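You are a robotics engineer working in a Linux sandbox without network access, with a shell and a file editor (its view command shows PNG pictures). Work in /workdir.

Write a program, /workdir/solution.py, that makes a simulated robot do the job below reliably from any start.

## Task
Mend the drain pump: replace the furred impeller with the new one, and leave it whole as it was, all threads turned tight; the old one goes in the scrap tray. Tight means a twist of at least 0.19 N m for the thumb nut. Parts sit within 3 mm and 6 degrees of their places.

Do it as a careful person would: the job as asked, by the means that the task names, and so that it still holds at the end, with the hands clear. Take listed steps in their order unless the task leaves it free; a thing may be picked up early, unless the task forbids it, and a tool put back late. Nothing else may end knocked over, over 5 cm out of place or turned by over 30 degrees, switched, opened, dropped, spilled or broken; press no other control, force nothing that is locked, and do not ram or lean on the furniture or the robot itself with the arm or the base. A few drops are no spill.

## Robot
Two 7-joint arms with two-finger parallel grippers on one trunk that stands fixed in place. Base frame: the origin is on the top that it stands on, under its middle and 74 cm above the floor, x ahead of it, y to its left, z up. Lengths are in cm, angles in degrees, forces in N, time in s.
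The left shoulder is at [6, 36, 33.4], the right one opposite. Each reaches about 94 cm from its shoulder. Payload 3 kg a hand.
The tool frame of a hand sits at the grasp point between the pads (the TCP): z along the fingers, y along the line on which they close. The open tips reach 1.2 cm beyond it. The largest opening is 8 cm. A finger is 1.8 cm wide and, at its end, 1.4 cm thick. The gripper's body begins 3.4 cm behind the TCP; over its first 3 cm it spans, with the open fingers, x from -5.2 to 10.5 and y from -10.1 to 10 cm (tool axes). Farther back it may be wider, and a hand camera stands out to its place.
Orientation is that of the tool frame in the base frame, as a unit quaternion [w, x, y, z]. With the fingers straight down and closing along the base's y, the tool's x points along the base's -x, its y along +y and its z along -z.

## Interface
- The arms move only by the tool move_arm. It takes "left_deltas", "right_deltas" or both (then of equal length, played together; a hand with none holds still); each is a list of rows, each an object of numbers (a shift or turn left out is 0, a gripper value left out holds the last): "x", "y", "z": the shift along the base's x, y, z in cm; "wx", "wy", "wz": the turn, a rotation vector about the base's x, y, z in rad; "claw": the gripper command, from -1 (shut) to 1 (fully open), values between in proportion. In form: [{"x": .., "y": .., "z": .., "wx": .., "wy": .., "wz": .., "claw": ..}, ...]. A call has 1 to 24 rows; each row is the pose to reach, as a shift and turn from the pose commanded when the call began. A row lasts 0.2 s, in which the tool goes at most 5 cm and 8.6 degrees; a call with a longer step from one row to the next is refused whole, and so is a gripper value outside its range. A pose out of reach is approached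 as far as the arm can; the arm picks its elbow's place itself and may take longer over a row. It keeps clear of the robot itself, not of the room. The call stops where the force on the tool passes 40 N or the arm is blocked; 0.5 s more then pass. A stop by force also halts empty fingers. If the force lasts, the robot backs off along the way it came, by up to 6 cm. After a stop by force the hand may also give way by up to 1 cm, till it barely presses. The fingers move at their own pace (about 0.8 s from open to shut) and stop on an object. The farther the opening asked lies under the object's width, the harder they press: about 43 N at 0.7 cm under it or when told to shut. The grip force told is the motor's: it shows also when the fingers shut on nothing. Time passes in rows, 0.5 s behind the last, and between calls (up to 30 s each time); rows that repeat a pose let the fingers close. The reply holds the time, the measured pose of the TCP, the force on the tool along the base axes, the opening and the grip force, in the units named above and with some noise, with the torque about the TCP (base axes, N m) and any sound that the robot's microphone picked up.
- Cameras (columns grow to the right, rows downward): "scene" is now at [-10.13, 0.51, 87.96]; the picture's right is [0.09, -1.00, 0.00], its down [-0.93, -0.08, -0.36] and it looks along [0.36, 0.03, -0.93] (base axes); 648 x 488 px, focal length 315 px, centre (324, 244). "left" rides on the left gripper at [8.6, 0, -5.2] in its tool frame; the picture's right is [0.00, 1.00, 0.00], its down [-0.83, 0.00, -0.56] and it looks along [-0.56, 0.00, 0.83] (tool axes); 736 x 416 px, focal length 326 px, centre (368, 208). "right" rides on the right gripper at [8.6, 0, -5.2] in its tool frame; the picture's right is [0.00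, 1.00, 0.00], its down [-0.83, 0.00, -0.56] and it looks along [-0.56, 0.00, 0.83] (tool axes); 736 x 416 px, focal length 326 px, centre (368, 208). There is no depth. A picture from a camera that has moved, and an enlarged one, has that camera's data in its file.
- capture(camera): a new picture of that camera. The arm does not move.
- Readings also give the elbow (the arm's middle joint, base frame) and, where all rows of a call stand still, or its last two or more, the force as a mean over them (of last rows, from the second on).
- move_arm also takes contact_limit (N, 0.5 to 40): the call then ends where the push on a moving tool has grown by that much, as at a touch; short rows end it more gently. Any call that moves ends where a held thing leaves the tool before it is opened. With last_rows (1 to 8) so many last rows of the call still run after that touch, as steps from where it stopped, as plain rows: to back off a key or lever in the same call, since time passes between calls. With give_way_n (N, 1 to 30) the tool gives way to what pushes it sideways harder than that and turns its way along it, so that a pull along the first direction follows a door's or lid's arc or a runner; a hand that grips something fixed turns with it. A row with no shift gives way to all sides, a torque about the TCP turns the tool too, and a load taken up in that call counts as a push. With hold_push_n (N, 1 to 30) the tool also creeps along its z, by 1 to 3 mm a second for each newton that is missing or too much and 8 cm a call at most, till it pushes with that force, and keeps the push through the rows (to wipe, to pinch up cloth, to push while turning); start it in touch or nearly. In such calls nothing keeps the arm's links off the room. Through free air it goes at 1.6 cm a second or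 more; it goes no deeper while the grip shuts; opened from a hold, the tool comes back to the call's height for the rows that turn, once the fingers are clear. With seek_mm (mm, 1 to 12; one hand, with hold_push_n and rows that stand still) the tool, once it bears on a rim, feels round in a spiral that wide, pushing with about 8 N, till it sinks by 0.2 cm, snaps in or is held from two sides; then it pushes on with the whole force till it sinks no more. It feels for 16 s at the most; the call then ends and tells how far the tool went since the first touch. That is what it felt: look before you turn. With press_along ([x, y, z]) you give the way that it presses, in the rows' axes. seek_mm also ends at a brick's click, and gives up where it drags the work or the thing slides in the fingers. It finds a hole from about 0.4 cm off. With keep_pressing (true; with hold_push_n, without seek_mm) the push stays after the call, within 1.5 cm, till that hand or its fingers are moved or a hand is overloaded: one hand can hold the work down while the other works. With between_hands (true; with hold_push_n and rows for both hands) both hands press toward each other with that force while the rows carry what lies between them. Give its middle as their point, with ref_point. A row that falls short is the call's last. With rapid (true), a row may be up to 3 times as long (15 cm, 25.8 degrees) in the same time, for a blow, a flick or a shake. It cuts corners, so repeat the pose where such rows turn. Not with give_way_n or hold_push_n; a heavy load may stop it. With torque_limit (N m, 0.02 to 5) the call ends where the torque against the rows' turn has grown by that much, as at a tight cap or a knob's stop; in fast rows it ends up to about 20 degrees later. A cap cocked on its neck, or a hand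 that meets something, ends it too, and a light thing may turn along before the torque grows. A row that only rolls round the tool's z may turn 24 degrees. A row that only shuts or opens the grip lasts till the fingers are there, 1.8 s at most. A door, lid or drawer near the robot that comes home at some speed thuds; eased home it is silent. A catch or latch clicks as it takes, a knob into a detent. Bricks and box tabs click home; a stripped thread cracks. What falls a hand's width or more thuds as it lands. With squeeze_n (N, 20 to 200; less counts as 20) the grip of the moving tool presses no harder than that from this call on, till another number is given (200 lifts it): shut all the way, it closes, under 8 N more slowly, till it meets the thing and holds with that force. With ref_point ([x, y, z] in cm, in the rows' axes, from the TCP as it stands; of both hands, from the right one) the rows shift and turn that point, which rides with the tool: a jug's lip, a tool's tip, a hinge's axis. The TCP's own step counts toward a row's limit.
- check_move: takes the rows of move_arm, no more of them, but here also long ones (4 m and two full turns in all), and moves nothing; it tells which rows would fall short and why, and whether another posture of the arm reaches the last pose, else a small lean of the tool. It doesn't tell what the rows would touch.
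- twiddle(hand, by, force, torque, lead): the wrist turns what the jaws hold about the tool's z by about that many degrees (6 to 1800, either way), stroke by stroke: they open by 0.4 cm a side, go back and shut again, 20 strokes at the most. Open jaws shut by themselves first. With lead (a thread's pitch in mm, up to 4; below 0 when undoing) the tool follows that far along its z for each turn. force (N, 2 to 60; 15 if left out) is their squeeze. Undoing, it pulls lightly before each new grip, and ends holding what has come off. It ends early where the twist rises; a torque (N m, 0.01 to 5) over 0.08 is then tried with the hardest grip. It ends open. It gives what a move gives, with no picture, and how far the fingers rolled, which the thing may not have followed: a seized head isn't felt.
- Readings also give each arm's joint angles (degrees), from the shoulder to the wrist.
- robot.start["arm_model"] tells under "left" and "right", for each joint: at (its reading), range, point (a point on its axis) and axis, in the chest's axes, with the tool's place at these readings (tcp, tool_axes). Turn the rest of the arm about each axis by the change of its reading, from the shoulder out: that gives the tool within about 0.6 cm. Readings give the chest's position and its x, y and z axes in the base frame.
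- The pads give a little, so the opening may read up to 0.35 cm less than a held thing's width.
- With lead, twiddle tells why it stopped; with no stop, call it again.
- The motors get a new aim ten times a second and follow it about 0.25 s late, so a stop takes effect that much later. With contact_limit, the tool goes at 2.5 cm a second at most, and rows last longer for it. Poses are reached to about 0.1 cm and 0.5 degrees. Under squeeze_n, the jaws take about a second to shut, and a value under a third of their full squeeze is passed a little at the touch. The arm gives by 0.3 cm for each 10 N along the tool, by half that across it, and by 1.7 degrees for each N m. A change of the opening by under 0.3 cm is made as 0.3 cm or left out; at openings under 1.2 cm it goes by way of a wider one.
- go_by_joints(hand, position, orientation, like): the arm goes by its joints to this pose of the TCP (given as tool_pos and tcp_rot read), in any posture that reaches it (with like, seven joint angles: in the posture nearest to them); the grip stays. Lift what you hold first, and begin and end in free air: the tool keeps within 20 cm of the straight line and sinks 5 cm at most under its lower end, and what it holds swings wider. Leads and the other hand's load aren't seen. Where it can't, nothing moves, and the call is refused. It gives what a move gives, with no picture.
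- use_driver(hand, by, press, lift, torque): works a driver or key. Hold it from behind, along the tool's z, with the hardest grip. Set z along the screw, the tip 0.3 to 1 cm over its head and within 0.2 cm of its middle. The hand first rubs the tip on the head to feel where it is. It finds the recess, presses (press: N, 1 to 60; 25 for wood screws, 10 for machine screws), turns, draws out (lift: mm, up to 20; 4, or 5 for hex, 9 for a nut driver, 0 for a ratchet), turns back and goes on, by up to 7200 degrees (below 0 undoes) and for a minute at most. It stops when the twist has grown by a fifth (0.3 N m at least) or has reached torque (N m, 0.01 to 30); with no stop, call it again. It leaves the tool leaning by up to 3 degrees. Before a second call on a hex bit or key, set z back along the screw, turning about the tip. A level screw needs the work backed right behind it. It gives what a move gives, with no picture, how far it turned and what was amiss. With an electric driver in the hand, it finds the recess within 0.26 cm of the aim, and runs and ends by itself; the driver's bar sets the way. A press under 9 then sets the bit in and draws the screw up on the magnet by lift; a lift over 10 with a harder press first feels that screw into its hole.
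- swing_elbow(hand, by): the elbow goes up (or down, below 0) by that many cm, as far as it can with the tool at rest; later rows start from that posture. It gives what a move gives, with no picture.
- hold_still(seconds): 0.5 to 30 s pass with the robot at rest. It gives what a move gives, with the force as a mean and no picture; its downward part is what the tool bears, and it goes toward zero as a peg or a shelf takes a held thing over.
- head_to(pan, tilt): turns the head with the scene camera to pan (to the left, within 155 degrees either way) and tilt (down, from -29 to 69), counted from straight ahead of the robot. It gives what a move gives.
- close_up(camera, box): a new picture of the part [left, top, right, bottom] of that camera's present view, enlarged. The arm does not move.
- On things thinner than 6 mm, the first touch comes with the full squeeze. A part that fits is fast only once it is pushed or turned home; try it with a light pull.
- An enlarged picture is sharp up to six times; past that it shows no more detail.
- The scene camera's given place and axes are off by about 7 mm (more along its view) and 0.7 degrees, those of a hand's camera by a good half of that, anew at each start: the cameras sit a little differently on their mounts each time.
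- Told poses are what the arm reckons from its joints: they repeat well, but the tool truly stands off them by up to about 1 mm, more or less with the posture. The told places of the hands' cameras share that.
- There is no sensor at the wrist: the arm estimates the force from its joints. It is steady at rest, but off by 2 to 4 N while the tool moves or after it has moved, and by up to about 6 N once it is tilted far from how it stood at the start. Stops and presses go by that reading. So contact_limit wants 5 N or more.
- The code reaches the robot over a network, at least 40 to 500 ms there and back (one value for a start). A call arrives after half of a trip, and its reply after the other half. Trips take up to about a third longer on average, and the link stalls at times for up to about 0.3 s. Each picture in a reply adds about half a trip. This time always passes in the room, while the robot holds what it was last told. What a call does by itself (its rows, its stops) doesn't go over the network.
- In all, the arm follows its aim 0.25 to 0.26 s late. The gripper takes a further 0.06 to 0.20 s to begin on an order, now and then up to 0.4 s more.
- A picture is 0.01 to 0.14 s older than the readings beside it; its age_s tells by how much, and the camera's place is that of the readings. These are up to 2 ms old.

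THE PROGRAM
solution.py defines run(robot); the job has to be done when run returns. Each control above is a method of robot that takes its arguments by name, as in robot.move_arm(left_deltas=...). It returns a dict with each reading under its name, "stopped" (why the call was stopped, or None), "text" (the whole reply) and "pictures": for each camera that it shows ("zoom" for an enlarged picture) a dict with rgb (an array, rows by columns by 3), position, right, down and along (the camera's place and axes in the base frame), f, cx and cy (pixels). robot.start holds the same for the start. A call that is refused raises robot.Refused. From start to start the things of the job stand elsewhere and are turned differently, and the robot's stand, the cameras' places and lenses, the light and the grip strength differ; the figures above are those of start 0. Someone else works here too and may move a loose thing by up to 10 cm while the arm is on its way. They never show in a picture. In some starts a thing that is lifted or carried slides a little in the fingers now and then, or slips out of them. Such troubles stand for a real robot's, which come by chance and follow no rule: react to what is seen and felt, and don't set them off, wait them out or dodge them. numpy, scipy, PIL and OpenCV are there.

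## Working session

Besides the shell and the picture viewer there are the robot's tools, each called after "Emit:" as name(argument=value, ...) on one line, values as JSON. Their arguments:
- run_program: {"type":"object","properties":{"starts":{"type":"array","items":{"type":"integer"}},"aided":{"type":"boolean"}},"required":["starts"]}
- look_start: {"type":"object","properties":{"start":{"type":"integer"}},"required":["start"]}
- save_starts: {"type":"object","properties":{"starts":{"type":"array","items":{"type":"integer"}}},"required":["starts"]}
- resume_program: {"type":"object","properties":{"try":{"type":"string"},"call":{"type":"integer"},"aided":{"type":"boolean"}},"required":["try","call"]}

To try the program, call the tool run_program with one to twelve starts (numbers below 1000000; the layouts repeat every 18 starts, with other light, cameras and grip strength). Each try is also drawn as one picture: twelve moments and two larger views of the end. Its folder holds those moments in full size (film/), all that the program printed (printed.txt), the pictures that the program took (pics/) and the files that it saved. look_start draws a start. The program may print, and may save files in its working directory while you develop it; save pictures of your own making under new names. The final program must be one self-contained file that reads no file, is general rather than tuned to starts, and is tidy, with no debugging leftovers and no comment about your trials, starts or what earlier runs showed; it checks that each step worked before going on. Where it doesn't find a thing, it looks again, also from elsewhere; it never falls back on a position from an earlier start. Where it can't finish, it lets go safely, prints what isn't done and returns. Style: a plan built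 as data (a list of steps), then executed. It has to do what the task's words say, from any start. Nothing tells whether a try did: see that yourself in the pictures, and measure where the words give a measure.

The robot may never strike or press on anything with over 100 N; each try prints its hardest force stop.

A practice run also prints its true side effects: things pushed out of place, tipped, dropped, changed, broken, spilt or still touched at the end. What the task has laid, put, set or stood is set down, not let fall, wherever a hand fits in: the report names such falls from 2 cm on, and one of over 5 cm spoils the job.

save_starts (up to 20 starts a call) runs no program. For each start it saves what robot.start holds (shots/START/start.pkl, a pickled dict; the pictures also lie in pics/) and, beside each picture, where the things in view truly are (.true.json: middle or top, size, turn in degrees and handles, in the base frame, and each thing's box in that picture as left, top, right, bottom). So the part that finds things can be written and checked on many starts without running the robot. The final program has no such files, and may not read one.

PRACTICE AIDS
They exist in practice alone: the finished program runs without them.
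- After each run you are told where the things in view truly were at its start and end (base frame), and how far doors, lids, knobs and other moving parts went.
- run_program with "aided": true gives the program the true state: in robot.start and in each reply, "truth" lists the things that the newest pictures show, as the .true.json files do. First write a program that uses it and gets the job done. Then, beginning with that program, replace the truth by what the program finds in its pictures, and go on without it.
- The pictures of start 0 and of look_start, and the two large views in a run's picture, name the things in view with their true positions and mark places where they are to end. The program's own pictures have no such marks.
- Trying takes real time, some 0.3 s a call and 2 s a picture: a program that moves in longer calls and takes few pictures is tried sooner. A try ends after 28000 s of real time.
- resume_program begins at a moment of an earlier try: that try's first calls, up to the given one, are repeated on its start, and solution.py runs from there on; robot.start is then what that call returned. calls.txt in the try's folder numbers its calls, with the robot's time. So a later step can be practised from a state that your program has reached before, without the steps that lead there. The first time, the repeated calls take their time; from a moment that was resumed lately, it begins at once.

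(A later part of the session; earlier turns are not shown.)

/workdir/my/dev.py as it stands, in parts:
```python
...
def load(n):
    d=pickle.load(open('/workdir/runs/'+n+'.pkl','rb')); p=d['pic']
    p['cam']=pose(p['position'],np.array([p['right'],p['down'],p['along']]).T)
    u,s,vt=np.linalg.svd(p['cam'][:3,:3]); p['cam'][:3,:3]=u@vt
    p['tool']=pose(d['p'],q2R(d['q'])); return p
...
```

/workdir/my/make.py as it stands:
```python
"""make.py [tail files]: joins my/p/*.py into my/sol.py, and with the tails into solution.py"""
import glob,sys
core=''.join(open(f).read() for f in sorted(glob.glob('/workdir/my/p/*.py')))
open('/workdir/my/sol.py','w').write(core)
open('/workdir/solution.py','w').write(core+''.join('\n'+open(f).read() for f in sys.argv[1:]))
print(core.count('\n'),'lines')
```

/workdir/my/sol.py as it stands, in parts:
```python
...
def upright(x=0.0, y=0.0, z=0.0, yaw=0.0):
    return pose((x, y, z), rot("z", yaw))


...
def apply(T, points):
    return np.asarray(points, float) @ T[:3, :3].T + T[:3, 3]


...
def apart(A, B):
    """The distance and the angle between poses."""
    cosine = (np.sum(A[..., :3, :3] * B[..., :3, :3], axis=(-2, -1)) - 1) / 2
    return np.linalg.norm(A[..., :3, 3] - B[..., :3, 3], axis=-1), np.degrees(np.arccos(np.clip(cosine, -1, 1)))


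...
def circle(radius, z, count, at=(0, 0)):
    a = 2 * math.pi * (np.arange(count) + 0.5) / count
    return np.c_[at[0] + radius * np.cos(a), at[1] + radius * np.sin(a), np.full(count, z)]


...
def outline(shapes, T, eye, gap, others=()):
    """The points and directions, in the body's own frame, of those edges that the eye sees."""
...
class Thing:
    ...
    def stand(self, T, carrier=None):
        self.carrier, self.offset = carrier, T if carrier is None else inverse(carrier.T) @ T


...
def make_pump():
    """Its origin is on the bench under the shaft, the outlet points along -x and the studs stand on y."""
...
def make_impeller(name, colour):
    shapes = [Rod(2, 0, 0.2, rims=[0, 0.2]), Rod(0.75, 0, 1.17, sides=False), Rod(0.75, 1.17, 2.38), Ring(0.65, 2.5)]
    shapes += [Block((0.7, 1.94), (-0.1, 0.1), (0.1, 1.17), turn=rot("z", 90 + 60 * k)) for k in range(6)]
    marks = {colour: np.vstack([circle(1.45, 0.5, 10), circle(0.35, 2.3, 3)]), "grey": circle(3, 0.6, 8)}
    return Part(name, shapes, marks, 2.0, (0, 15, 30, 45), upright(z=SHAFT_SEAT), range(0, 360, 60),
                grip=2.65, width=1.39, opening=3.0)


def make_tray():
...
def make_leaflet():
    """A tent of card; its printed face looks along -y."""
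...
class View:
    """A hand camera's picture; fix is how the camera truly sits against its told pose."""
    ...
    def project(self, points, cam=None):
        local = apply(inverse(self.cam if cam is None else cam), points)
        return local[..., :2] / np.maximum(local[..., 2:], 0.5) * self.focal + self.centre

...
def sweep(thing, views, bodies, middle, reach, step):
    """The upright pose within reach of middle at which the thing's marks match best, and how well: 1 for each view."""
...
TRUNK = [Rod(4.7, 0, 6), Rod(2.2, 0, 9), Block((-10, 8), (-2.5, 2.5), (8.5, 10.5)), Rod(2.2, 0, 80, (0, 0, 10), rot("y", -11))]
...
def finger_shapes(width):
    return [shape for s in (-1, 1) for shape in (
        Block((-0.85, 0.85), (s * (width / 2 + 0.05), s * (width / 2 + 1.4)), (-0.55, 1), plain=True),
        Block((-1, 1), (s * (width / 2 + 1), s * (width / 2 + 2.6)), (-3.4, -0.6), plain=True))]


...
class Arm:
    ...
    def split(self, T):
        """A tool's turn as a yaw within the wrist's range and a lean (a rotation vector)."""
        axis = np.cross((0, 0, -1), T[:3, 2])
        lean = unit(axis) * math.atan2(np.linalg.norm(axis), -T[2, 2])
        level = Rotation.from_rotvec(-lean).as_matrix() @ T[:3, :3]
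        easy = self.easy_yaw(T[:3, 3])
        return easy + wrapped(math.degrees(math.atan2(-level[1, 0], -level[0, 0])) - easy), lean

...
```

Emit:
run_program(starts=[18,19,20,21,22,23,24,25,26,27,28,29])

```text
start 18: the program ran to its end; ended at 13 s after 5 calls; force stops 0; side effects: none; picture: runs/021_start18/film.png
truly, at the start (base frame, cm): new impeller middle [27.7, -6.1, 1.3], turned -73.0 degrees; pump housing middle [24.4, 7.0, 9.9], turned -90.0 degrees; clamp plate middle [26.0, 7.0, 11.6], turned -90.0 degrees; thumb nut middle [26.0, 11.6, 11.8], turned -90.0 degrees; thumb nut middle [26.0, 2.4, 11.8], turned -90.0 degrees; pump spares box middle [59.0, -43.0, 6.0], turned -99.0 degrees
truly, at the end (base frame, cm): new impeller middle [27.7, -6.1, 1.3], turned -73.0 degrees; pump housing middle [24.4, 7.0, 9.9], turned -90.0 degrees; clamp plate middle [26.0, 7.0, 11.6], turned -90.0 degrees; thumb nut middle [26.0, 11.6, 11.8], turned -90.0 degrees; thumb nut middle [26.0, 2.4, 11.8], turned -90.0 degrees; furred impeller middle [26.0, 7.0, 9.0], turned -90.0 degrees; scrap tray top [17.4, 22.6, 0.4], turned -74.0 degrees
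right [ 29.97 -19.95  45.97]
left [29.98 20.05 46.  ]

start 19: the program ran to its end; ended at 10 s after 4 calls; force stops 0; side effects: none; picture: runs/021_start19/film.png
truly, at the start (base frame, cm): new impeller middle [19.0, 18.6, 1.3], turned -126.0 degrees; pump housing middle [24.4, 2.0, 9.9], turned -90.0 degrees; clamp plate middle [26.0, 2.0, 11.6], turned -90.0 degrees; thumb nut middle [26.0, 6.6, 11.8], turned -90.0 degrees; thumb nut middle [26.0, -2.6, 11.8], turned -90.0 degrees; scrap tray top [36.2, 20.7, 0.4], turned -129.0 degrees; drain pump leaflet middle [58.0, 2.8, 13.3], turned -97.0 degrees; scrap tray middle [36.2, 20.7, 1.5], turned -129.0 degrees
truly, at the end (base frame, cm): new impeller middle [19.0, 18.6, 1.3], turned -126.0 degrees; pump housing middle [24.4, 2.0, 9.9], turned -90.0 degrees; clamp plate middle [26.0, 2.0, 11.6], turned -90.0 degrees; thumb nut middle [26.0, 6.6, 11.8], turned -90.0 degrees; thumb nut middle [26.0, -2.6, 11.8], turned -90.0 degrees; scrap tray top [36.2, 20.7, 0.4], turned -129.0 degrees
right [ 30.04 -20.01  46.  ]
left [30.07 19.95 45.99]

start 20: the program ran to its end; ended at 12 s after 4 calls; force stops 0; side effects: none; picture: runs/021_start20/film.png
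truly, at the start (base frame, cm): new impeller middle [23.9, -19.5, 1.3], turned 52.0 degrees; pump housing middle [37.0, -23.8, 9.9], turned -45.0 degrees; clamp plate middle [38.2, -22.6, 11.6], turned -45.0 degrees; thumb nut middle [34.9, -19.4, 11.8], turned -45.0 degrees; thumb nut middle [41.4, -25.9, 11.8], turned -45.0 degrees; scrap tray top [12.5, -7.4, 0.4], turned -42.0 degrees; drain pump leaflet middle [67.6, -7.8, 13.3], turned -35.0 degrees
truly, at the end (base frame, cm): new impeller middle [23.9, -19.5, 1.3], turned 52.0 degrees; pump housing middle [37.0, -23.8, 9.9], turned -45.0 degrees; clamp plate middle [38.2, -22.6, 11.6], turned -45.0 degrees; thumb nut middle [34.9, -19.4, 11.8], turned -45.0 degrees; thumb nut middle [41.4, -25.9, 11.8], turned -45.0 degrees; furred impeller middle [38.2, -22.6, 9.0], turned -45.0 degrees; scrap tray top [12.5, -7.4, 0.4], turned -42.0 degrees
left [29.98 19.92 45.99]
right [ 30.02 -20.02  46.04]

start 21: the program ran to its end; ended at 13 s after 4 calls; force stops 0; side effects: none; picture: runs/021_start21/film.png
truly, at the start (base frame, cm): new impeller middle [12.0, 16.5, 1.3], turned -49.0 degrees; pump housing middle [24.4, 7.0, 9.9], turned -90.0 degrees; clamp plate middle [26.0, 7.0, 11.6], turned -90.0 degrees; thumb nut middle [26.0, 11.6, 11.8], turned -90.0 degrees; thumb nut middle [26.0, 2.4, 11.8], turned -90.0 degrees; scrap tray top [28.7, 30.9, 0.4], turned 162.0 degrees; drain pump leaflet middle [48.8, 17.2, 13.3], turned -90.0 degrees
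truly, at the end (base frame, cm): new impeller middle [12.0, 16.5, 1.3], turned -49.0 degrees; pump housing middle [24.4, 7.0, 9.9], turned -90.0 degrees; clamp plate middle [26.0, 7.0, 11.6], turned -90.0 degrees; thumb nut middle [26.0, 11.6, 11.8], turned -90.0 degrees; thumb nut middle [26.0, 2.4, 11.8], turned -90.0 degrees; furred impeller middle [26.0, 7.0, 9.0], turned -90.0 degrees; scrap tray top [28.7, 30.9, 0.4], turned 162.0 degrees; drain pump leaflet middle [48.8, 17.2, 13.3], turned -90.0 degrees
right [ 30.01 -19.99  46.07]
left [29.96 20.04 46.04]

start 22: the program ran to its end; ended at 10 s after 4 calls; force stops 0; side effects: none; picture: runs/021_start22/film.png
truly, at the start (base frame, cm): new impeller middle [19.5, 17.2, 1.3], turned -96.0 degrees; pump housing middle [29.4, 2.0, 9.9], turned -90.0 degrees; clamp plate middle [31.0, 2.0, 11.6], turned -90.0 degrees; thumb nut middle [31.0, 6.6, 11.8], turned -90.0 degrees; thumb nut middle [31.0, -2.6, 11.8], turned -90.0 degrees; scrap tray top [43.7, 22.5, 0.4], turned -6.0 degrees; drain pump leaflet middle [54.7, -8.5, 13.3], turned -73.0 degrees; scrap tray middle [43.7, 22.5, 1.5], turned -6.0 degrees
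truly, at the end (base frame, cm): new impeller middle [19.5, 17.2, 1.3], turned -96.0 degrees; pump housing middle [29.4, 2.0, 9.9], turned -90.0 degrees; clamp plate middle [31.0, 2.0, 11.6], turned -90.0 degrees; thumb nut middle [31.0, 6.6, 11.8], turned -90.0 degrees; thumb nut middle [31.0, -2.6, 11.8], turned -90.0 degrees; scrap tray top [43.7, 22.5, 0.4], turned -6.0 degrees
right [ 30.   -20.    45.96]
left [30.04 19.92 46.  ]

start 23: the program ran to its end; ended at 10 s after 4 calls; force stops 0; side effects: none; picture: runs/021_start23/film.png
truly, at the start (base frame, cm): new impeller middle [4.7, -9.8, 1.3], turned -49.0 degrees; pump housing middle [11.6, -1.7, 9.9], turned -135.0 degrees; clamp plate middle [12.7, -2.8, 11.6], turned -135.0 degrees; thumb nut middle [16.0, 0.4, 11.8], turned -135.0 degrees; thumb nut middle [9.5, -6.1, 11.8], turned -135.0 degrees; scrap tray top [31.9, 11.3, 0.4], turned 77.0 degrees; drain pump leaflet middle [39.5, -18.1, 13.3], turned -150.0 degrees; scrap tray middle [31.9, 11.3, 1.5], turned 77.0 degrees
truly, at the end (base frame, cm): new impeller middle [4.7, -9.8, 1.3], turned -49.0 degrees; pump housing middle [11.6, -1.7, 9.9], turned -135.0 degrees; clamp plate middle [12.7, -2.8, 11.6], turned -135.0 degrees; thumb nut middle [16.0, 0.4, 11.8], turned -135.0 degrees; thumb nut middle [9.5, -6.1, 11.8], turned -135.0 degrees; scrap tray top [31.9, 11.3, 0.4], turned 77.0 degrees; drain pump leaflet middle [39.5, -18.1, 13.3], turned -150.0 degrees
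left [30.   20.05 46.  ]
right [ 29.98 -19.96  46.04]

start 24: the program ran to its end; ended at 10 s after 4 calls; force stops 0; side effects: none; picture: runs/021_start24/film.png
truly, at the start (base frame, cm): new impeller middle [19.6, 28.1, 1.3], turned -154.0 degrees; pump housing middle [19.4, -3.0, 9.9], turned -90.0 degrees; clamp plate middle [21.0, -3.0, 11.6], turned -90.0 degrees; thumb nut middle [21.0, 1.6, 11.8], turned -90.0 degrees; thumb nut middle [21.0, -7.6, 11.8], turned -90.0 degrees; scrap tray top [34.7, 18.6, 0.4], turned 46.0 degrees; drain pump leaflet middle [51.2, -16.0, 13.3], turned -79.0 degrees
truly, at the end (base frame, cm): new impeller middle [19.6, 28.1, 1.3], turned -154.0 degrees; pump housing middle [19.4, -3.0, 9.9], turned -90.0 degrees; clamp plate middle [21.0, -3.0, 11.6], turned -90.0 degrees; thumb nut middle [21.0, 1.6, 11.8], turned -90.0 degrees; thumb nut middle [21.0, -7.6, 11.8], turned -90.0 degrees; scrap tray top [34.7, 18.6, 0.4], turned 46.0 degrees; drain pump leaflet middle [51.2, -16.0, 13.3], turned -79.0 degrees
right [ 30.02 -20.01  46.01]
left [30.02 19.95 46.02]

start 25: the program ran to its end; ended at 13 s after 5 calls; force stops 0; side effects: none; picture: runs/021_start25/film.png
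truly, at the start (base frame, cm): new impeller middle [34.5, 4.3, 1.3], turned -129.0 degrees; pump housing middle [29.4, 17.0, 9.9], turned -90.0 degrees; clamp plate middle [31.0, 17.0, 11.6], turned -90.0 degrees; thumb nut middle [31.0, 21.6, 11.8], turned -90.0 degrees; thumb nut middle [31.0, 12.4, 11.8], turned -90.0 degrees; scrap tray top [26.6, 34.2, 0.4], turned -91.0 degrees; drain pump leaflet middle [50.0, 10.1, 13.3], turned -95.0 degrees; scrap tray middle [26.6, 34.2, 1.5], turned -91.0 degrees
truly, at the end (base frame, cm): new impeller middle [34.5, 4.3, 1.3], turned -129.0 degrees; pump housing middle [29.4, 17.0, 9.9], turned -90.0 degrees; clamp plate middle [31.0, 17.0, 11.6], turned -90.0 degrees; thumb nut middle [31.0, 21.6, 11.8], turned -90.0 degrees; thumb nut middle [31.0, 12.4, 11.8], turned -90.0 degrees; furred impeller middle [31.0, 17.0, 9.0], turned -90.0 degrees; scrap tray top [26.6, 34.2, 0.4], turned -91.0 degrees; drain pump leaflet middle [50.0, 10.1, 13.3], turned -95.0 degrees
right [ 30.   -19.99  46.03]
left [29.98 20.04 46.03]

start 26: the program ran to its end; ended at 11 s after 4 calls; force stops 0; side effects: none; picture: runs/021_start26/film.png
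truly, at the start (base frame, cm): pump housing middle [29.4, 7.0, 9.9], turned -90.0 degrees; clamp plate middle [31.0, 7.0, 11.6], turned -90.0 degrees; thumb nut middle [31.0, 11.6, 11.8], turned -90.0 degrees; thumb nut middle [31.0, 2.4, 11.8], turned -90.0 degrees; scrap tray top [49.6, 35.2, 0.4], turned -122.0 degrees; drain pump leaflet middle [54.0, -2.1, 13.3], turned -88.0 degrees; scrap tray middle [49.6, 35.2, 1.5], turned -122.0 degrees
truly, at the end (base frame, cm): new impeller middle [19.2, 16.9, 1.3], turned -76.0 degrees; pump housing middle [29.4, 7.0, 9.9], turned -90.0 degrees; clamp plate middle [31.0, 7.0, 11.6], turned -90.0 degrees; thumb nut middle [31.0, 11.6, 11.8], turned -90.0 degrees; thumb nut middle [31.0, 2.4, 11.8], turned -90.0 degrees; furred impeller middle [31.0, 7.0, 9.0], turned -90.0 degrees; scrap tray top [49.6, 35.2, 0.4], turned -122.0 degrees
right [ 30.03 -19.93  45.99]
left [29.91 20.11 46.02]

start 27: the program ran to its end; ended at 11 s after 4 calls; force stops 0; side effects: none; picture: runs/021_start27/film.png
truly, at the start (base frame, cm): pump housing middle [29.4, 7.0, 9.9], turned -90.0 degrees; clamp plate middle [31.0, 7.0, 11.6], turned -90.0 degrees; thumb nut middle [31.0, 11.6, 11.8], turned -90.0 degrees; thumb nut middle [31.0, 2.4, 11.8], turned -90.0 degrees; scrap tray top [17.2, 13.9, 0.4], turned 113.0 degrees; drain pump leaflet middle [56.9, 19.4, 13.3], turned -78.0 degrees; pump spares box middle [64.0, -43.0, 6.0], turned -99.0 degrees
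truly, at the end (base frame, cm): new impeller middle [35.3, 18.1, 1.3], turned -10.0 degrees; pump housing middle [29.4, 7.0, 9.9], turned -90.0 degrees; clamp plate middle [31.0, 7.0, 11.6], turned -90.0 degrees; thumb nut middle [31.0, 11.6, 11.8], turned -90.0 degrees; thumb nut middle [31.0, 2.4, 11.8], turned -90.0 degrees; furred impeller middle [31.0, 7.0, 9.0], turned -90.0 degrees; scrap tray top [17.2, 13.9, 0.4], turned 113.0 degrees
right [ 29.99 -19.94  46.06]
left [29.98 19.9  46.  ]

start 28: the program ran to its end; ended at 11 s after 4 calls; force stops 0; side effects: none; picture: runs/021_start28/film.png
truly, at the start (base frame, cm): new impeller middle [34.4, -5.1, 1.3], turned 150.0 degrees; pump housing middle [29.4, 7.0, 9.9], turned -90.0 degrees; clamp plate middle [31.0, 7.0, 11.6], turned -90.0 degrees; thumb nut middle [31.0, 11.6, 11.8], turned -90.0 degrees; thumb nut middle [31.0, 2.4, 11.8], turned -90.0 degrees; scrap tray top [14.8, 16.1, 0.4], turned 18.0 degrees; drain pump leaflet middle [57.5, 9.4, 13.3], turned -106.0 degrees; pump spares box middle [64.0, -43.0, 6.0], turned -99.0 degrees
truly, at the end (base frame, cm): new impeller middle [34.4, -5.1, 1.3], turned 150.0 degrees; pump housing middle [29.4, 7.0, 9.9], turned -90.0 degrees; clamp plate middle [31.0, 7.0, 11.6], turned -90.0 degrees; thumb nut middle [31.0, 11.6, 11.8], turned -90.0 degrees; thumb nut middle [31.0, 2.4, 11.8], turned -90.0 degrees; furred impeller middle [31.0, 7.0, 9.0], turned -90.0 degrees; scrap tray top [14.8, 16.1, 0.4], turned 18.0 degrees
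right [ 30.01 -20.04  46.06]
left [30.03 20.02 46.02]

start 29: the program ran to its end; ended at 11 s after 4 calls; force stops 0; side effects: none; picture: runs/021_start29/film.png
truly, at the start (base frame, cm): new impeller middle [22.9, 22.8, 1.3], turned -39.0 degrees; pump housing middle [29.4, 7.0, 9.9], turned -90.0 degrees; clamp plate middle [31.0, 7.0, 11.6], turned -90.0 degrees; thumb nut middle [31.0, 11.6, 11.8], turned -90.0 degrees; thumb nut middle [31.0, 2.4, 11.8], turned -90.0 degrees; scrap tray top [42.6, 19.6, 0.4], turned 45.0 degrees; drain pump leaflet middle [66.2, 12.4, 13.3], turned -92.0 degrees; scrap tray middle [42.6, 19.6, 1.5], turned 45.0 degrees
truly, at the end (base frame, cm): new impeller middle [22.9, 22.8, 1.3], turned -39.0 degrees; pump housing middle [29.4, 7.0, 9.9], turned -90.0 degrees; clamp plate middle [31.0, 7.0, 11.6], turned -90.0 degrees; thumb nut middle [31.0, 11.6, 11.8], turned -90.0 degrees; thumb nut middle [31.0, 2.4, 11.8], turned -90.0 degrees; furred impeller middle [31.0, 7.0, 9.0], turned -90.0 degrees; scrap tray top [42.6, 19.6, 0.4], turned 45.0 degrees
right [ 29.99 -19.96  45.86]
left [30.06 20.02 46.05]
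```

Emit:
run_program(starts=[30,31,32,33,34,35,2,5,15,6,14,17])

```text
start 30: the program ran to its end; ended at 11 s after 4 calls; force stops 0; side effects: none; picture: runs/022_start30/film.png
truly, at the start (base frame, cm): new impeller middle [34.0, 4.4, 1.3], turned -56.0 degrees; pump housing middle [24.4, 2.0, 9.9], turned -90.0 degrees; clamp plate middle [26.0, 2.0, 11.6], turned -90.0 degrees; thumb nut middle [26.0, 6.6, 11.8], turned -90.0 degrees; thumb nut middle [26.0, -2.6, 11.8], turned -90.0 degrees; drain pump leaflet middle [55.3, 8.4, 13.3], turned -87.0 degrees; pump spares box middle [59.0, -48.0, 6.0], turned -99.0 degrees
truly, at the end (base frame, cm): new impeller middle [34.0, 4.4, 1.3], turned -56.0 degrees; pump housing middle [24.4, 2.0, 9.9], turned -90.0 degrees; clamp plate middle [26.0, 2.0, 11.6], turned -90.0 degrees; thumb nut middle [26.0, 6.6, 11.8], turned -90.0 degrees; thumb nut middle [26.0, -2.6, 11.8], turned -90.0 degrees; scrap tray top [18.8, 16.7, 0.4], turned -120.0 degrees
right [ 30.01 -20.01  45.99]
left [29.88 20.05 46.01]

start 31: the program ran to its end; ended at 12 s after 4 calls; force stops 0; side effects: none; picture: runs/022_start31/film.png
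truly, at the start (base frame, cm): new impeller middle [34.2, 0.8, 1.3], turned 38.0 degrees; pump housing middle [24.4, 2.0, 9.9], turned -90.0 degrees; clamp plate middle [26.0, 2.0, 11.6], turned -90.0 degrees; thumb nut middle [26.0, 6.6, 11.8], turned -90.0 degrees; thumb nut middle [26.0, -2.6, 11.8], turned -90.0 degrees; scrap tray top [27.4, 19.7, 0.4], turned 53.0 degrees; drain pump leaflet middle [57.3, 7.9, 13.3], turned -97.0 degrees; pump spares box middle [59.0, -48.0, 6.0], turned -99.0 degrees
truly, at the end (base frame, cm): new impeller middle [34.2, 0.8, 1.3], turned 38.0 degrees; pump housing middle [24.4, 2.0, 9.9], turned -90.0 degrees; clamp plate middle [26.0, 2.0, 11.6], turned -90.0 degrees; thumb nut middle [26.0, 6.6, 11.8], turned -90.0 degrees; thumb nut middle [26.0, -2.6, 11.8], turned -90.0 degrees; scrap tray top [27.4, 19.7, 0.4], turned 53.0 degrees
right [ 29.97 -20.01  45.97]
left [29.95 19.88 46.  ]

start 32: the program ran to its end; ended at 11 s after 4 calls; force stops 0; side effects: none; picture: runs/022_start32/film.png
truly, at the start (base frame, cm): new impeller middle [19.5, 26.2, 1.3], turned 94.0 degrees; pump housing middle [29.4, 7.0, 9.9], turned -90.0 degrees; clamp plate middle [31.0, 7.0, 11.6], turned -90.0 degrees; thumb nut middle [31.0, 11.6, 11.8], turned -90.0 degrees; thumb nut middle [31.0, 2.4, 11.8], turned -90.0 degrees; scrap tray top [25.9, 40.2, 0.4], turned -99.0 degrees; drain pump leaflet middle [61.7, 13.6, 13.3], turned -81.0 degrees; scrap tray middle [25.9, 40.2, 1.5], turned -99.0 degrees
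truly, at the end (base frame, cm): new impeller middle [19.5, 26.2, 1.3], turned 94.0 degrees; pump housing middle [29.4, 7.0, 9.9], turned -90.0 degrees; clamp plate middle [31.0, 7.0, 11.6], turned -90.0 degrees; thumb nut middle [31.0, 11.6, 11.8], turned -90.0 degrees; thumb nut middle [31.0, 2.4, 11.8], turned -90.0 degrees; furred impeller middle [31.0, 7.0, 9.0], turned -90.0 degrees; scrap tray top [25.9, 40.2, 0.4], turned -99.0 degrees
right [ 30.01 -19.95  46.04]
left [29.96 19.94 46.07]

start 33: the program ran to its end; ended at 10 s after 4 calls; force stops 0; side effects: none; picture: runs/022_start33/film.png
truly, at the start (base frame, cm): pump housing middle [24.4, 2.0, 9.9], turned -90.0 degrees; clamp plate middle [26.0, 2.0, 11.6], turned -90.0 degrees; thumb nut middle [26.0, 6.6, 11.8], turned -90.0 degrees; thumb nut middle [26.0, -2.6, 11.8], turned -90.0 degrees; scrap tray top [36.6, 21.2, 0.4], turned -95.0 degrees; drain pump leaflet middle [56.8, 11.1, 13.3], turned -84.0 degrees; scrap tray middle [36.6, 21.2, 1.5], turned -95.0 degrees
truly, at the end (base frame, cm): new impeller middle [10.1, 19.4, 1.3], turned 80.0 degrees; pump housing middle [24.4, 2.0, 9.9], turned -90.0 degrees; clamp plate middle [26.0, 2.0, 11.6], turned -90.0 degrees; thumb nut middle [26.0, 6.6, 11.8], turned -90.0 degrees; thumb nut middle [26.0, -2.6, 11.8], turned -90.0 degrees; scrap tray top [36.6, 21.2, 0.4], turned -95.0 degrees
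right [ 30.01 -19.96  45.99]
left [30.02 20.06 45.98]

start 34: the program ran to its end; ended at 10 s after 4 calls; force stops 0; side effects: none; picture: runs/022_start34/film.png
truly, at the start (base frame, cm): new impeller middle [28.7, 23.1, 1.3], turned -160.0 degrees; pump housing middle [29.4, 7.0, 9.9], turned -90.0 degrees; clamp plate middle [31.0, 7.0, 11.6], turned -90.0 degrees; thumb nut middle [31.0, 11.6, 11.8], turned -90.0 degrees; thumb nut middle [31.0, 2.4, 11.8], turned -90.0 degrees; scrap tray top [15.9, 15.1, 0.4], turned 127.0 degrees; drain pump leaflet middle [58.2, -5.1, 13.3], turned -73.0 degrees
truly, at the end (base frame, cm): new impeller middle [28.7, 23.1, 1.3], turned -160.0 degrees; pump housing middle [29.4, 7.0, 9.9], turned -90.0 degrees; clamp plate middle [31.0, 7.0, 11.6], turned -90.0 degrees; thumb nut middle [31.0, 11.6, 11.8], turned -90.0 degrees; thumb nut middle [31.0, 2.4, 11.8], turned -90.0 degrees; furred impeller middle [31.0, 7.0, 9.0], turned -90.0 degrees; scrap tray top [15.9, 15.1, 0.4], turned 127.0 degrees
right [ 30.02 -19.98  46.07]
left [29.93 20.08 46.09]

start 35: the program ran to its end; ended at 11 s after 4 calls; force stops 0; side effects: none; picture: runs/022_start35/film.png
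truly, at the start (base frame, cm): new impeller middle [43.0, 19.3, 1.3], turned 76.0 degrees; pump housing middle [29.4, 2.0, 9.9], turned -90.0 degrees; clamp plate middle [31.0, 2.0, 11.6], turned -90.0 degrees; thumb nut middle [31.0, 6.6, 11.8], turned -90.0 degrees; thumb nut middle [31.0, -2.6, 11.8], turned -90.0 degrees; furred impeller middle [31.0, 2.0, 9.0], turned -90.0 degrees; scrap tray top [36.4, 34.0, 0.4], turned -122.0 degrees; drain pump leaflet middle [61.3, -7.6, 13.3], turned -87.0 degrees; scrap tray middle [36.4, 34.0, 1.5], turned -122.0 degrees
truly, at the end (base frame, cm): new impeller middle [43.0, 19.3, 1.3], turned 76.0 degrees; pump housing middle [29.4, 2.0, 9.9], turned -90.0 degrees; clamp plate middle [31.0, 2.0, 11.6], turned -90.0 degrees; thumb nut middle [31.0, 6.6, 11.8], turned -90.0 degrees; thumb nut middle [31.0, -2.6, 11.8], turned -90.0 degrees; furred impeller middle [31.0, 2.0, 9.0], turned -90.0 degrees; scrap tray top [36.4, 34.0, 0.4], turned -122.0 degrees
right [ 29.98 -19.99  46.  ]
left [30.1  20.03 46.07]

start 2: the program ran to its end; ended at 12 s after 4 calls; force stops 0; side effects: none; picture: runs/022_start2/film.png
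truly, at the start (base frame, cm): new impeller middle [23.9, -19.5, 1.3], turned 52.0 degrees; pump housing middle [37.0, -23.8, 9.9], turned -45.0 degrees; clamp plate middle [38.2, -22.6, 11.6], turned -45.0 degrees; thumb nut middle [34.9, -19.4, 11.8], turned -45.0 degrees; thumb nut middle [41.4, -25.9, 11.8], turned -45.0 degrees; drain pump leaflet middle [67.6, -7.8, 13.3], turned -35.0 degrees
truly, at the end (base frame, cm): new impeller middle [23.9, -19.5, 1.3], turned 52.0 degrees; pump housing middle [37.0, -23.8, 9.9], turned -45.0 degrees; clamp plate middle [38.2, -22.6, 11.6], turned -45.0 degrees; thumb nut middle [34.9, -19.4, 11.8], turned -45.0 degrees; thumb nut middle [41.4, -25.9, 11.8], turned -45.0 degrees; furred impeller middle [38.2, -22.6, 9.0], turned -45.0 degrees; scrap tray top [12.5, -7.4, 0.4], turned -42.0 degrees
left [30.04 19.94 46.04]
right [ 29.99 -19.97  46.03]

start 5: the program ran to its end; ended at 10 s after 4 calls; force stops 0; side effects: none; picture: runs/022_start5/film.png
truly, at the start (base frame, cm): new impeller middle [4.7, -9.8, 1.3], turned -49.0 degrees; pump housing middle [11.6, -1.7, 9.9], turned -135.0 degrees; clamp plate middle [12.7, -2.8, 11.6], turned -135.0 degrees; thumb nut middle [16.0, 0.4, 11.8], turned -135.0 degrees; thumb nut middle [9.5, -6.1, 11.8], turned -135.0 degrees; scrap tray top [31.9, 11.3, 0.4], turned 77.0 degrees; drain pump leaflet middle [39.5, -18.1, 13.3], turned -150.0 degrees; scrap tray middle [31.9, 11.3, 1.5], turned 77.0 degrees
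truly, at the end (base frame, cm): new impeller middle [4.7, -9.8, 1.3], turned -49.0 degrees; pump housing middle [11.6, -1.7, 9.9], turned -135.0 degrees; clamp plate middle [12.7, -2.8, 11.6], turned -135.0 degrees; thumb nut middle [16.0, 0.4, 11.8], turned -135.0 degrees; thumb nut middle [9.5, -6.1, 11.8], turned -135.0 degrees; scrap tray top [31.9, 11.3, 0.4], turned 77.0 degrees; drain pump leaflet middle [39.5, -18.1, 13.3], turned -150.0 degrees
left [30.11 20.05 46.03]
right [ 29.99 -19.98  46.03]

start 15: the program ran to its end; ended at 10 s after 4 calls; force stops 0; side effects: none; picture: runs/022_start15/film.png
truly, at the start (base frame, cm): pump housing middle [24.4, 2.0, 9.9], turned -90.0 degrees; clamp plate middle [26.0, 2.0, 11.6], turned -90.0 degrees; thumb nut middle [26.0, 6.6, 11.8], turned -90.0 degrees; thumb nut middle [26.0, -2.6, 11.8], turned -90.0 degrees; scrap tray top [36.6, 21.2, 0.4], turned -95.0 degrees; drain pump leaflet middle [56.8, 11.1, 13.3], turned -84.0 degrees; scrap tray middle [36.6, 21.2, 1.5], turned -95.0 degrees
truly, at the end (base frame, cm): new impeller middle [10.1, 19.4, 1.3], turned 80.0 degrees; pump housing middle [24.4, 2.0, 9.9], turned -90.0 degrees; clamp plate middle [26.0, 2.0, 11.6], turned -90.0 degrees; thumb nut middle [26.0, 6.6, 11.8], turned -90.0 degrees; thumb nut middle [26.0, -2.6, 11.8], turned -90.0 degrees; scrap tray top [36.6, 21.2, 0.4], turned -95.0 degrees
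right [ 30.01 -20.04  46.02]
left [30.08 20.03 46.02]

start 6: the program ran to its end; ended at 12 s after 4 calls; force stops 0; side effects: none; picture: runs/022_start6/film.png
truly, at the start (base frame, cm): new impeller middle [19.6, 28.1, 1.3], turned -154.0 degrees; pump housing middle [19.4, -3.0, 9.9], turned -90.0 degrees; clamp plate middle [21.0, -3.0, 11.6], turned -90.0 degrees; thumb nut middle [21.0, 1.6, 11.8], turned -90.0 degrees; thumb nut middle [21.0, -7.6, 11.8], turned -90.0 degrees; scrap tray top [34.7, 18.6, 0.4], turned 46.0 degrees; drain pump leaflet middle [51.2, -16.0, 13.3], turned -79.0 degrees
truly, at the end (base frame, cm): new impeller middle [19.6, 28.1, 1.3], turned -154.0 degrees; pump housing middle [19.4, -3.0, 9.9], turned -90.0 degrees; clamp plate middle [21.0, -3.0, 11.6], turned -90.0 degrees; thumb nut middle [21.0, 1.6, 11.8], turned -90.0 degrees; thumb nut middle [21.0, -7.6, 11.8], turned -90.0 degrees; scrap tray top [34.7, 18.6, 0.4], turned 46.0 degrees; drain pump leaflet middle [51.2, -16.0, 13.3], turned -79.0 degrees
right [ 30.03 -19.99  46.01]
left [29.95 20.18 45.96]

start 14: the program ran to its end; ended at 12 s after 4 calls; force stops 0; side effects: none; picture: runs/022_start14/film.png
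truly, at the start (base frame, cm): new impeller middle [19.5, 26.2, 1.3], turned 94.0 degrees; pump housing middle [29.4, 7.0, 9.9], turned -90.0 degrees; clamp plate middle [31.0, 7.0, 11.6], turned -90.0 degrees; thumb nut middle [31.0, 11.6, 11.8], turned -90.0 degrees; thumb nut middle [31.0, 2.4, 11.8], turned -90.0 degrees; furred impeller middle [31.0, 7.0, 9.0], turned -90.0 degrees; scrap tray top [25.9, 40.2, 0.4], turned -99.0 degrees; drain pump leaflet middle [61.7, 13.6, 13.3], turned -81.0 degrees; scrap tray middle [25.9, 40.2, 1.5], turned -99.0 degrees
truly, at the end (base frame, cm): new impeller middle [19.5, 26.2, 1.3], turned 94.0 degrees; pump housing middle [29.4, 7.0, 9.9], turned -90.0 degrees; clamp plate middle [31.0, 7.0, 11.6], turned -90.0 degrees; thumb nut middle [31.0, 11.6, 11.8], turned -90.0 degrees; thumb nut middle [31.0, 2.4, 11.8], turned -90.0 degrees; furred impeller middle [31.0, 7.0, 9.0], turned -90.0 degrees; scrap tray top [25.9, 40.2, 0.4], turned -99.0 degrees
right [ 30.04 -19.98  46.09]
left [29.91 20.06 46.04]

start 17: the program ran to its end; ended at 10 s after 4 calls; force stops 0; side effects: none; picture: runs/022_start17/film.png
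truly, at the start (base frame, cm): new impeller middle [43.0, 19.3, 1.3], turned 76.0 degrees; pump housing middle [29.4, 2.0, 9.9], turned -90.0 degrees; clamp plate middle [31.0, 2.0, 11.6], turned -90.0 degrees; thumb nut middle [31.0, 6.6, 11.8], turned -90.0 degrees; thumb nut middle [31.0, -2.6, 11.8], turned -90.0 degrees; furred impeller middle [31.0, 2.0, 9.0], turned -90.0 degrees; scrap tray top [36.4, 34.0, 0.4], turned -122.0 degrees; drain pump leaflet middle [61.3, -7.6, 13.3], turned -87.0 degrees; scrap tray middle [36.4, 34.0, 1.5], turned -122.0 degrees
truly, at the end (base frame, cm): new impeller middle [43.0, 19.3, 1.3], turned 76.0 degrees; pump housing middle [29.4, 2.0, 9.9], turned -90.0 degrees; clamp plate middle [31.0, 2.0, 11.6], turned -90.0 degrees; thumb nut middle [31.0, 6.6, 11.8], turned -90.0 degrees; thumb nut middle [31.0, -2.6, 11.8], turned -90.0 degrees; furred impeller middle [31.0, 2.0, 9.0], turned -90.0 degrees; scrap tray top [36.4, 34.0, 0.4], turned -122.0 degrees
right [ 30.   -20.05  46.07]
left [30.06 19.98 46.02]
```

```bash
cd /workdir
cat > my/off.py <<'E'
import sys,json,glob,time,pickle,re
sys.path.insert(0,'/workdir/my')
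from sol import *
from PIL import Image
np.set_printoptions(precision=2,suppress=True,linewidth=200)
def pic(path):
    d=json.load(open(path[:-4]+'.json')); d['rgb']=np.array(Image.open(path).convert('RGB')); return d
def pk(n): return pickle.load(open('/workdir/runs/'+n+'.pkl','rb'))['pic']
def truth(s):
    d={}
    for k in (s%18,s%18+18):
      for c in ('scene','left','right'):
        for t in json.load(open(f'/workdir/shots/{k}/pics/000_{c}.true.json'))['things']: d.setdefault(t['name'],t)
    if s%18==15: d['new impeller']=dict(centre=[10.1,19.4,1.3],yaw=80)
    g=lambda n,k='centre',dy=0:upright(*(d[n].get('top') or d[n][k])[:2],0,d[n]['yaw']+dy)
    return dict(pump=g('clamp plate',dy=90),tray=g('scrap tray'),new=g('new impeller'),leaflet=g('drain pump leaflet'))
def yaw(T): return math.degrees(math.atan2(T[1,0],T[0,0]))
def draw(view,bodies,sc=1,gain=1.,rgb=None,marks=()):
    rgb=np.clip(np.exp(view.tone)-20,0,255) if rgb is None else rgb
    im=cv2.resize(np.clip(rgb*gain,0,255).astype(np.uint8),None,fx=sc,fy=sc,interpolation=cv2.INTER_CUBIC)
    for k,(s,T) in enumerate(bodies):
        try: P,_=outline(s,T,view.cam[:3,3],3*apart(view.cam,T)[0]/view.focal/sc,[view.hand]+bodies[:k]+bodies[k+1:])
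        except ValueError: continue
        for u,v in view.project(apply(T,P))*sc:
            if 0<=u<im.shape[1] and 0<=v<im.shape[0]: im[int(v),int(u)]=(255,0,255)
    for t in marks:
        for P in t.marks.values():
            for u,v in view.project(apply(t.T,P))*sc: cv2.circle(im,(int(u),int(v)),1,(0,255,255),-1)
    return im
def grid(ims,cols,out='/workdir/my/v.png'):
    h=max(i.shape[0] for i in ims); w=max(i.shape[1] for i in ims)
    M=np.zeros((h*((len(ims)+cols-1)//cols),w*cols,3),np.uint8)
    for k,i in enumerate(ims): M[(k//cols)*h:(k//cols)*h+i.shape[0],(k%cols)*w:(k%cols)*w+i.shape[1]]=i
    Image.fromarray(M).save(out)
E
cat > my/o1.py <<'E'
from off import *
ims=[]
for d in sorted(glob.glob('runs/02[12]_start*')):
    s=int(d.split('start')[1]); t=truth(s)
    fs=sorted(f for f in glob.glob(d+'/pics/*.png') if '/000_' not in f)
    views=[View(pic(f),np.eye(4),finger_shapes(8)) for f in fs]
    things=dict(leaflet=make_leaflet(),pump=make_pump(),tray=make_tray(),new=make_impeller('n','blue'))
    known=[(TRUNK,np.eye(4))]; out=f'{s:2d} '; t0=time.time()
    for n,th in things.items():
        T,sc=sweep(th,views,known,(40,0,0),50,dict(leaflet=1.5,pump=1,tray=1.5,new=.7)[n]); th.stand(T); known.append(th.body)
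        m=dict(leaflet=360,pump=360,tray=180,new=1)[n]
        out+=f'| {n} {sc:.2f} d={apart(T,t[n])[0]:.1f} a={(yaw(T)-yaw(t[n])+m/2)%m-m/2:4.0f} '
    print(out,f'{time.time()-t0:.1f}s')
    if s in map(int,sys.argv[1:]): ims+=[draw(v,known[1:],marks=things.values()) for v in views]
if ims: grid(ims,2)
E
python3 my/o1.py 20 23 24
```

```text
18 | leaflet 1.01 d=0.5 a=  -1 | pump 1.08 d=0.1 a=   0 | tray 1.43 d=0.7 a=  -1 | new 1.39 d=0.9 a=   0  3.3s
19 | leaflet 1.11 d=0.6 a=  -2 | pump 1.59 d=0.4 a=   0 | tray 1.79 d=0.5 a=   0 | new 1.88 d=0.4 a=   0  3.1s
20 | leaflet 0.38 d=14.7 a= 175 | pump 1.01 d=0.6 a=   1 | tray 1.60 d=0.8 a=   0 | new 1.33 d=0.8 a=   0  3.2s
21 | leaflet 1.21 d=0.8 a=  -1 | pump 1.62 d=0.8 a=   0 | tray 1.39 d=0.4 a=  -1 | new 1.70 d=0.4 a=   0  3.3s
22 | leaflet 0.98 d=0.3 a=  -1 | pump 1.61 d=0.9 a=   0 | tray 1.72 d=1.2 a=   0 | new 1.87 d=0.6 a=   0  3.2s
23 | leaflet 0.89 d=0.4 a=  -1 | pump 0.66 d=3.1 a= 135 | tray 1.86 d=0.5 a=   0 | new 0.43 d=83.0 a=   0  3.2s
24 | leaflet 0.82 d=0.7 a=   0 | pump 1.58 d=0.4 a=   1 | tray 1.74 d=0.7 a=   0 | new 1.77 d=0.7 a=   0  3.2s
25 | leaflet 1.05 d=0.8 a=   1 | pump 1.42 d=0.4 a=   2 | tray 1.01 d=1.0 a=   1 | new 1.70 d=0.3 a=   0  3.2s
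26 | leaflet 1.09 d=0.8 a=  -1 | pump 1.28 d=0.2 a=   3 | tray 1.12 d=1.1 a=   0 | new 1.48 d=0.9 a=   0  3.2s
27 | leaflet 0.93 d=0.5 a=  -1 | pump 1.50 d=0.2 a=   0 | tray 1.77 d=0.6 a=   0 | new 1.21 d=0.0 a=  -0  3.3s
28 | leaflet 1.11 d=0.4 a=  -1 | pump 1.54 d=0.4 a=   1 | tray 1.77 d=0.4 a=   0 | new 1.60 d=0.1 a=   0  3.4s
29 | leaflet 0.87 d=0.2 a=   0 | pump 1.50 d=0.7 a=   0 | tray 1.64 d=0.6 a=   1 | new 1.57 d=1.3 a=   0  3.4s
14 | leaflet 0.94 d=0.2 a=   0 | pump 1.61 d=0.4 a=  -1 | tray 0.68 d=4.4 a=   0 | new 1.81 d=0.5 a=   0  3.5s
15 | leaflet 0.85 d=0.7 a=  -1 | pump 1.54 d=0.1 a=   0 | tray 1.67 d=0.4 a=  -1 | new 1.49 d=0.3 a=   0  3.4s
17 | leaflet 0.79 d=1.0 a=   0 | pump 1.56 d=0.2 a=   1 | tray 1.16 d=0.1 a=   1 | new 1.89 d=0.4 a=   0  3.4s
 2 | leaflet 0.32 d=74.2 a=  47 | pump 1.17 d=1.0 a=-174 | tray 1.20 d=1.6 a= -79 | new 1.74 d=0.3 a=   0  3.2s
30 | leaflet 1.11 d=0.7 a=  -2 | pump 1.50 d=0.0 a=   0 | tray 1.65 d=0.3 a=   0 | new 1.47 d=0.2 a=   0  3.2s
31 | leaflet 0.79 d=0.6 a=   0 | pump 1.55 d=0.4 a=   1 | tray 1.76 d=0.4 a=   3 | new 1.56 d=0.2 a=   0  3.3s
32 | leaflet 0.97 d=0.4 a=   0 | pump 1.66 d=0.4 a=   0 | tray 0.76 d=4.7 a=  -4 | new 1.72 d=0.6 a=   0  3.3s
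33 | leaflet 0.90 d=0.8 a=  -0 | pump 1.34 d=0.0 a=   2 | tray 1.57 d=0.3 a=   0 | new 1.36 d=1.0 a=   0  3.2s
34 | leaflet 0.81 d=0.9 a=   1 | pump 1.53 d=0.6 a=  -1 | tray 1.67 d=0.7 a=   1 | new 1.60 d=0.5 a=   0  3.2s
35 | leaflet 0.95 d=0.7 a=  -1 | pump 1.66 d=0.4 a=   0 | tray 1.11 d=0.3 a=   2 | new 1.80 d=0.3 a=   0  3.2s
 5 | leaflet 0.88 d=0.9 a=  -2 | pump 0.96 d=0.1 a=  -2 | tray 1.73 d=0.5 a=   0 | new 0.44 d=0.8 a=   0  3.3s
 6 | leaflet 0.97 d=0.7 a=  -1 | pump 1.09 d=0.4 a=   1 | tray 1.52 d=1.0 a=   0 | new 1.36 d=0.9 a=   0  3.3s
```

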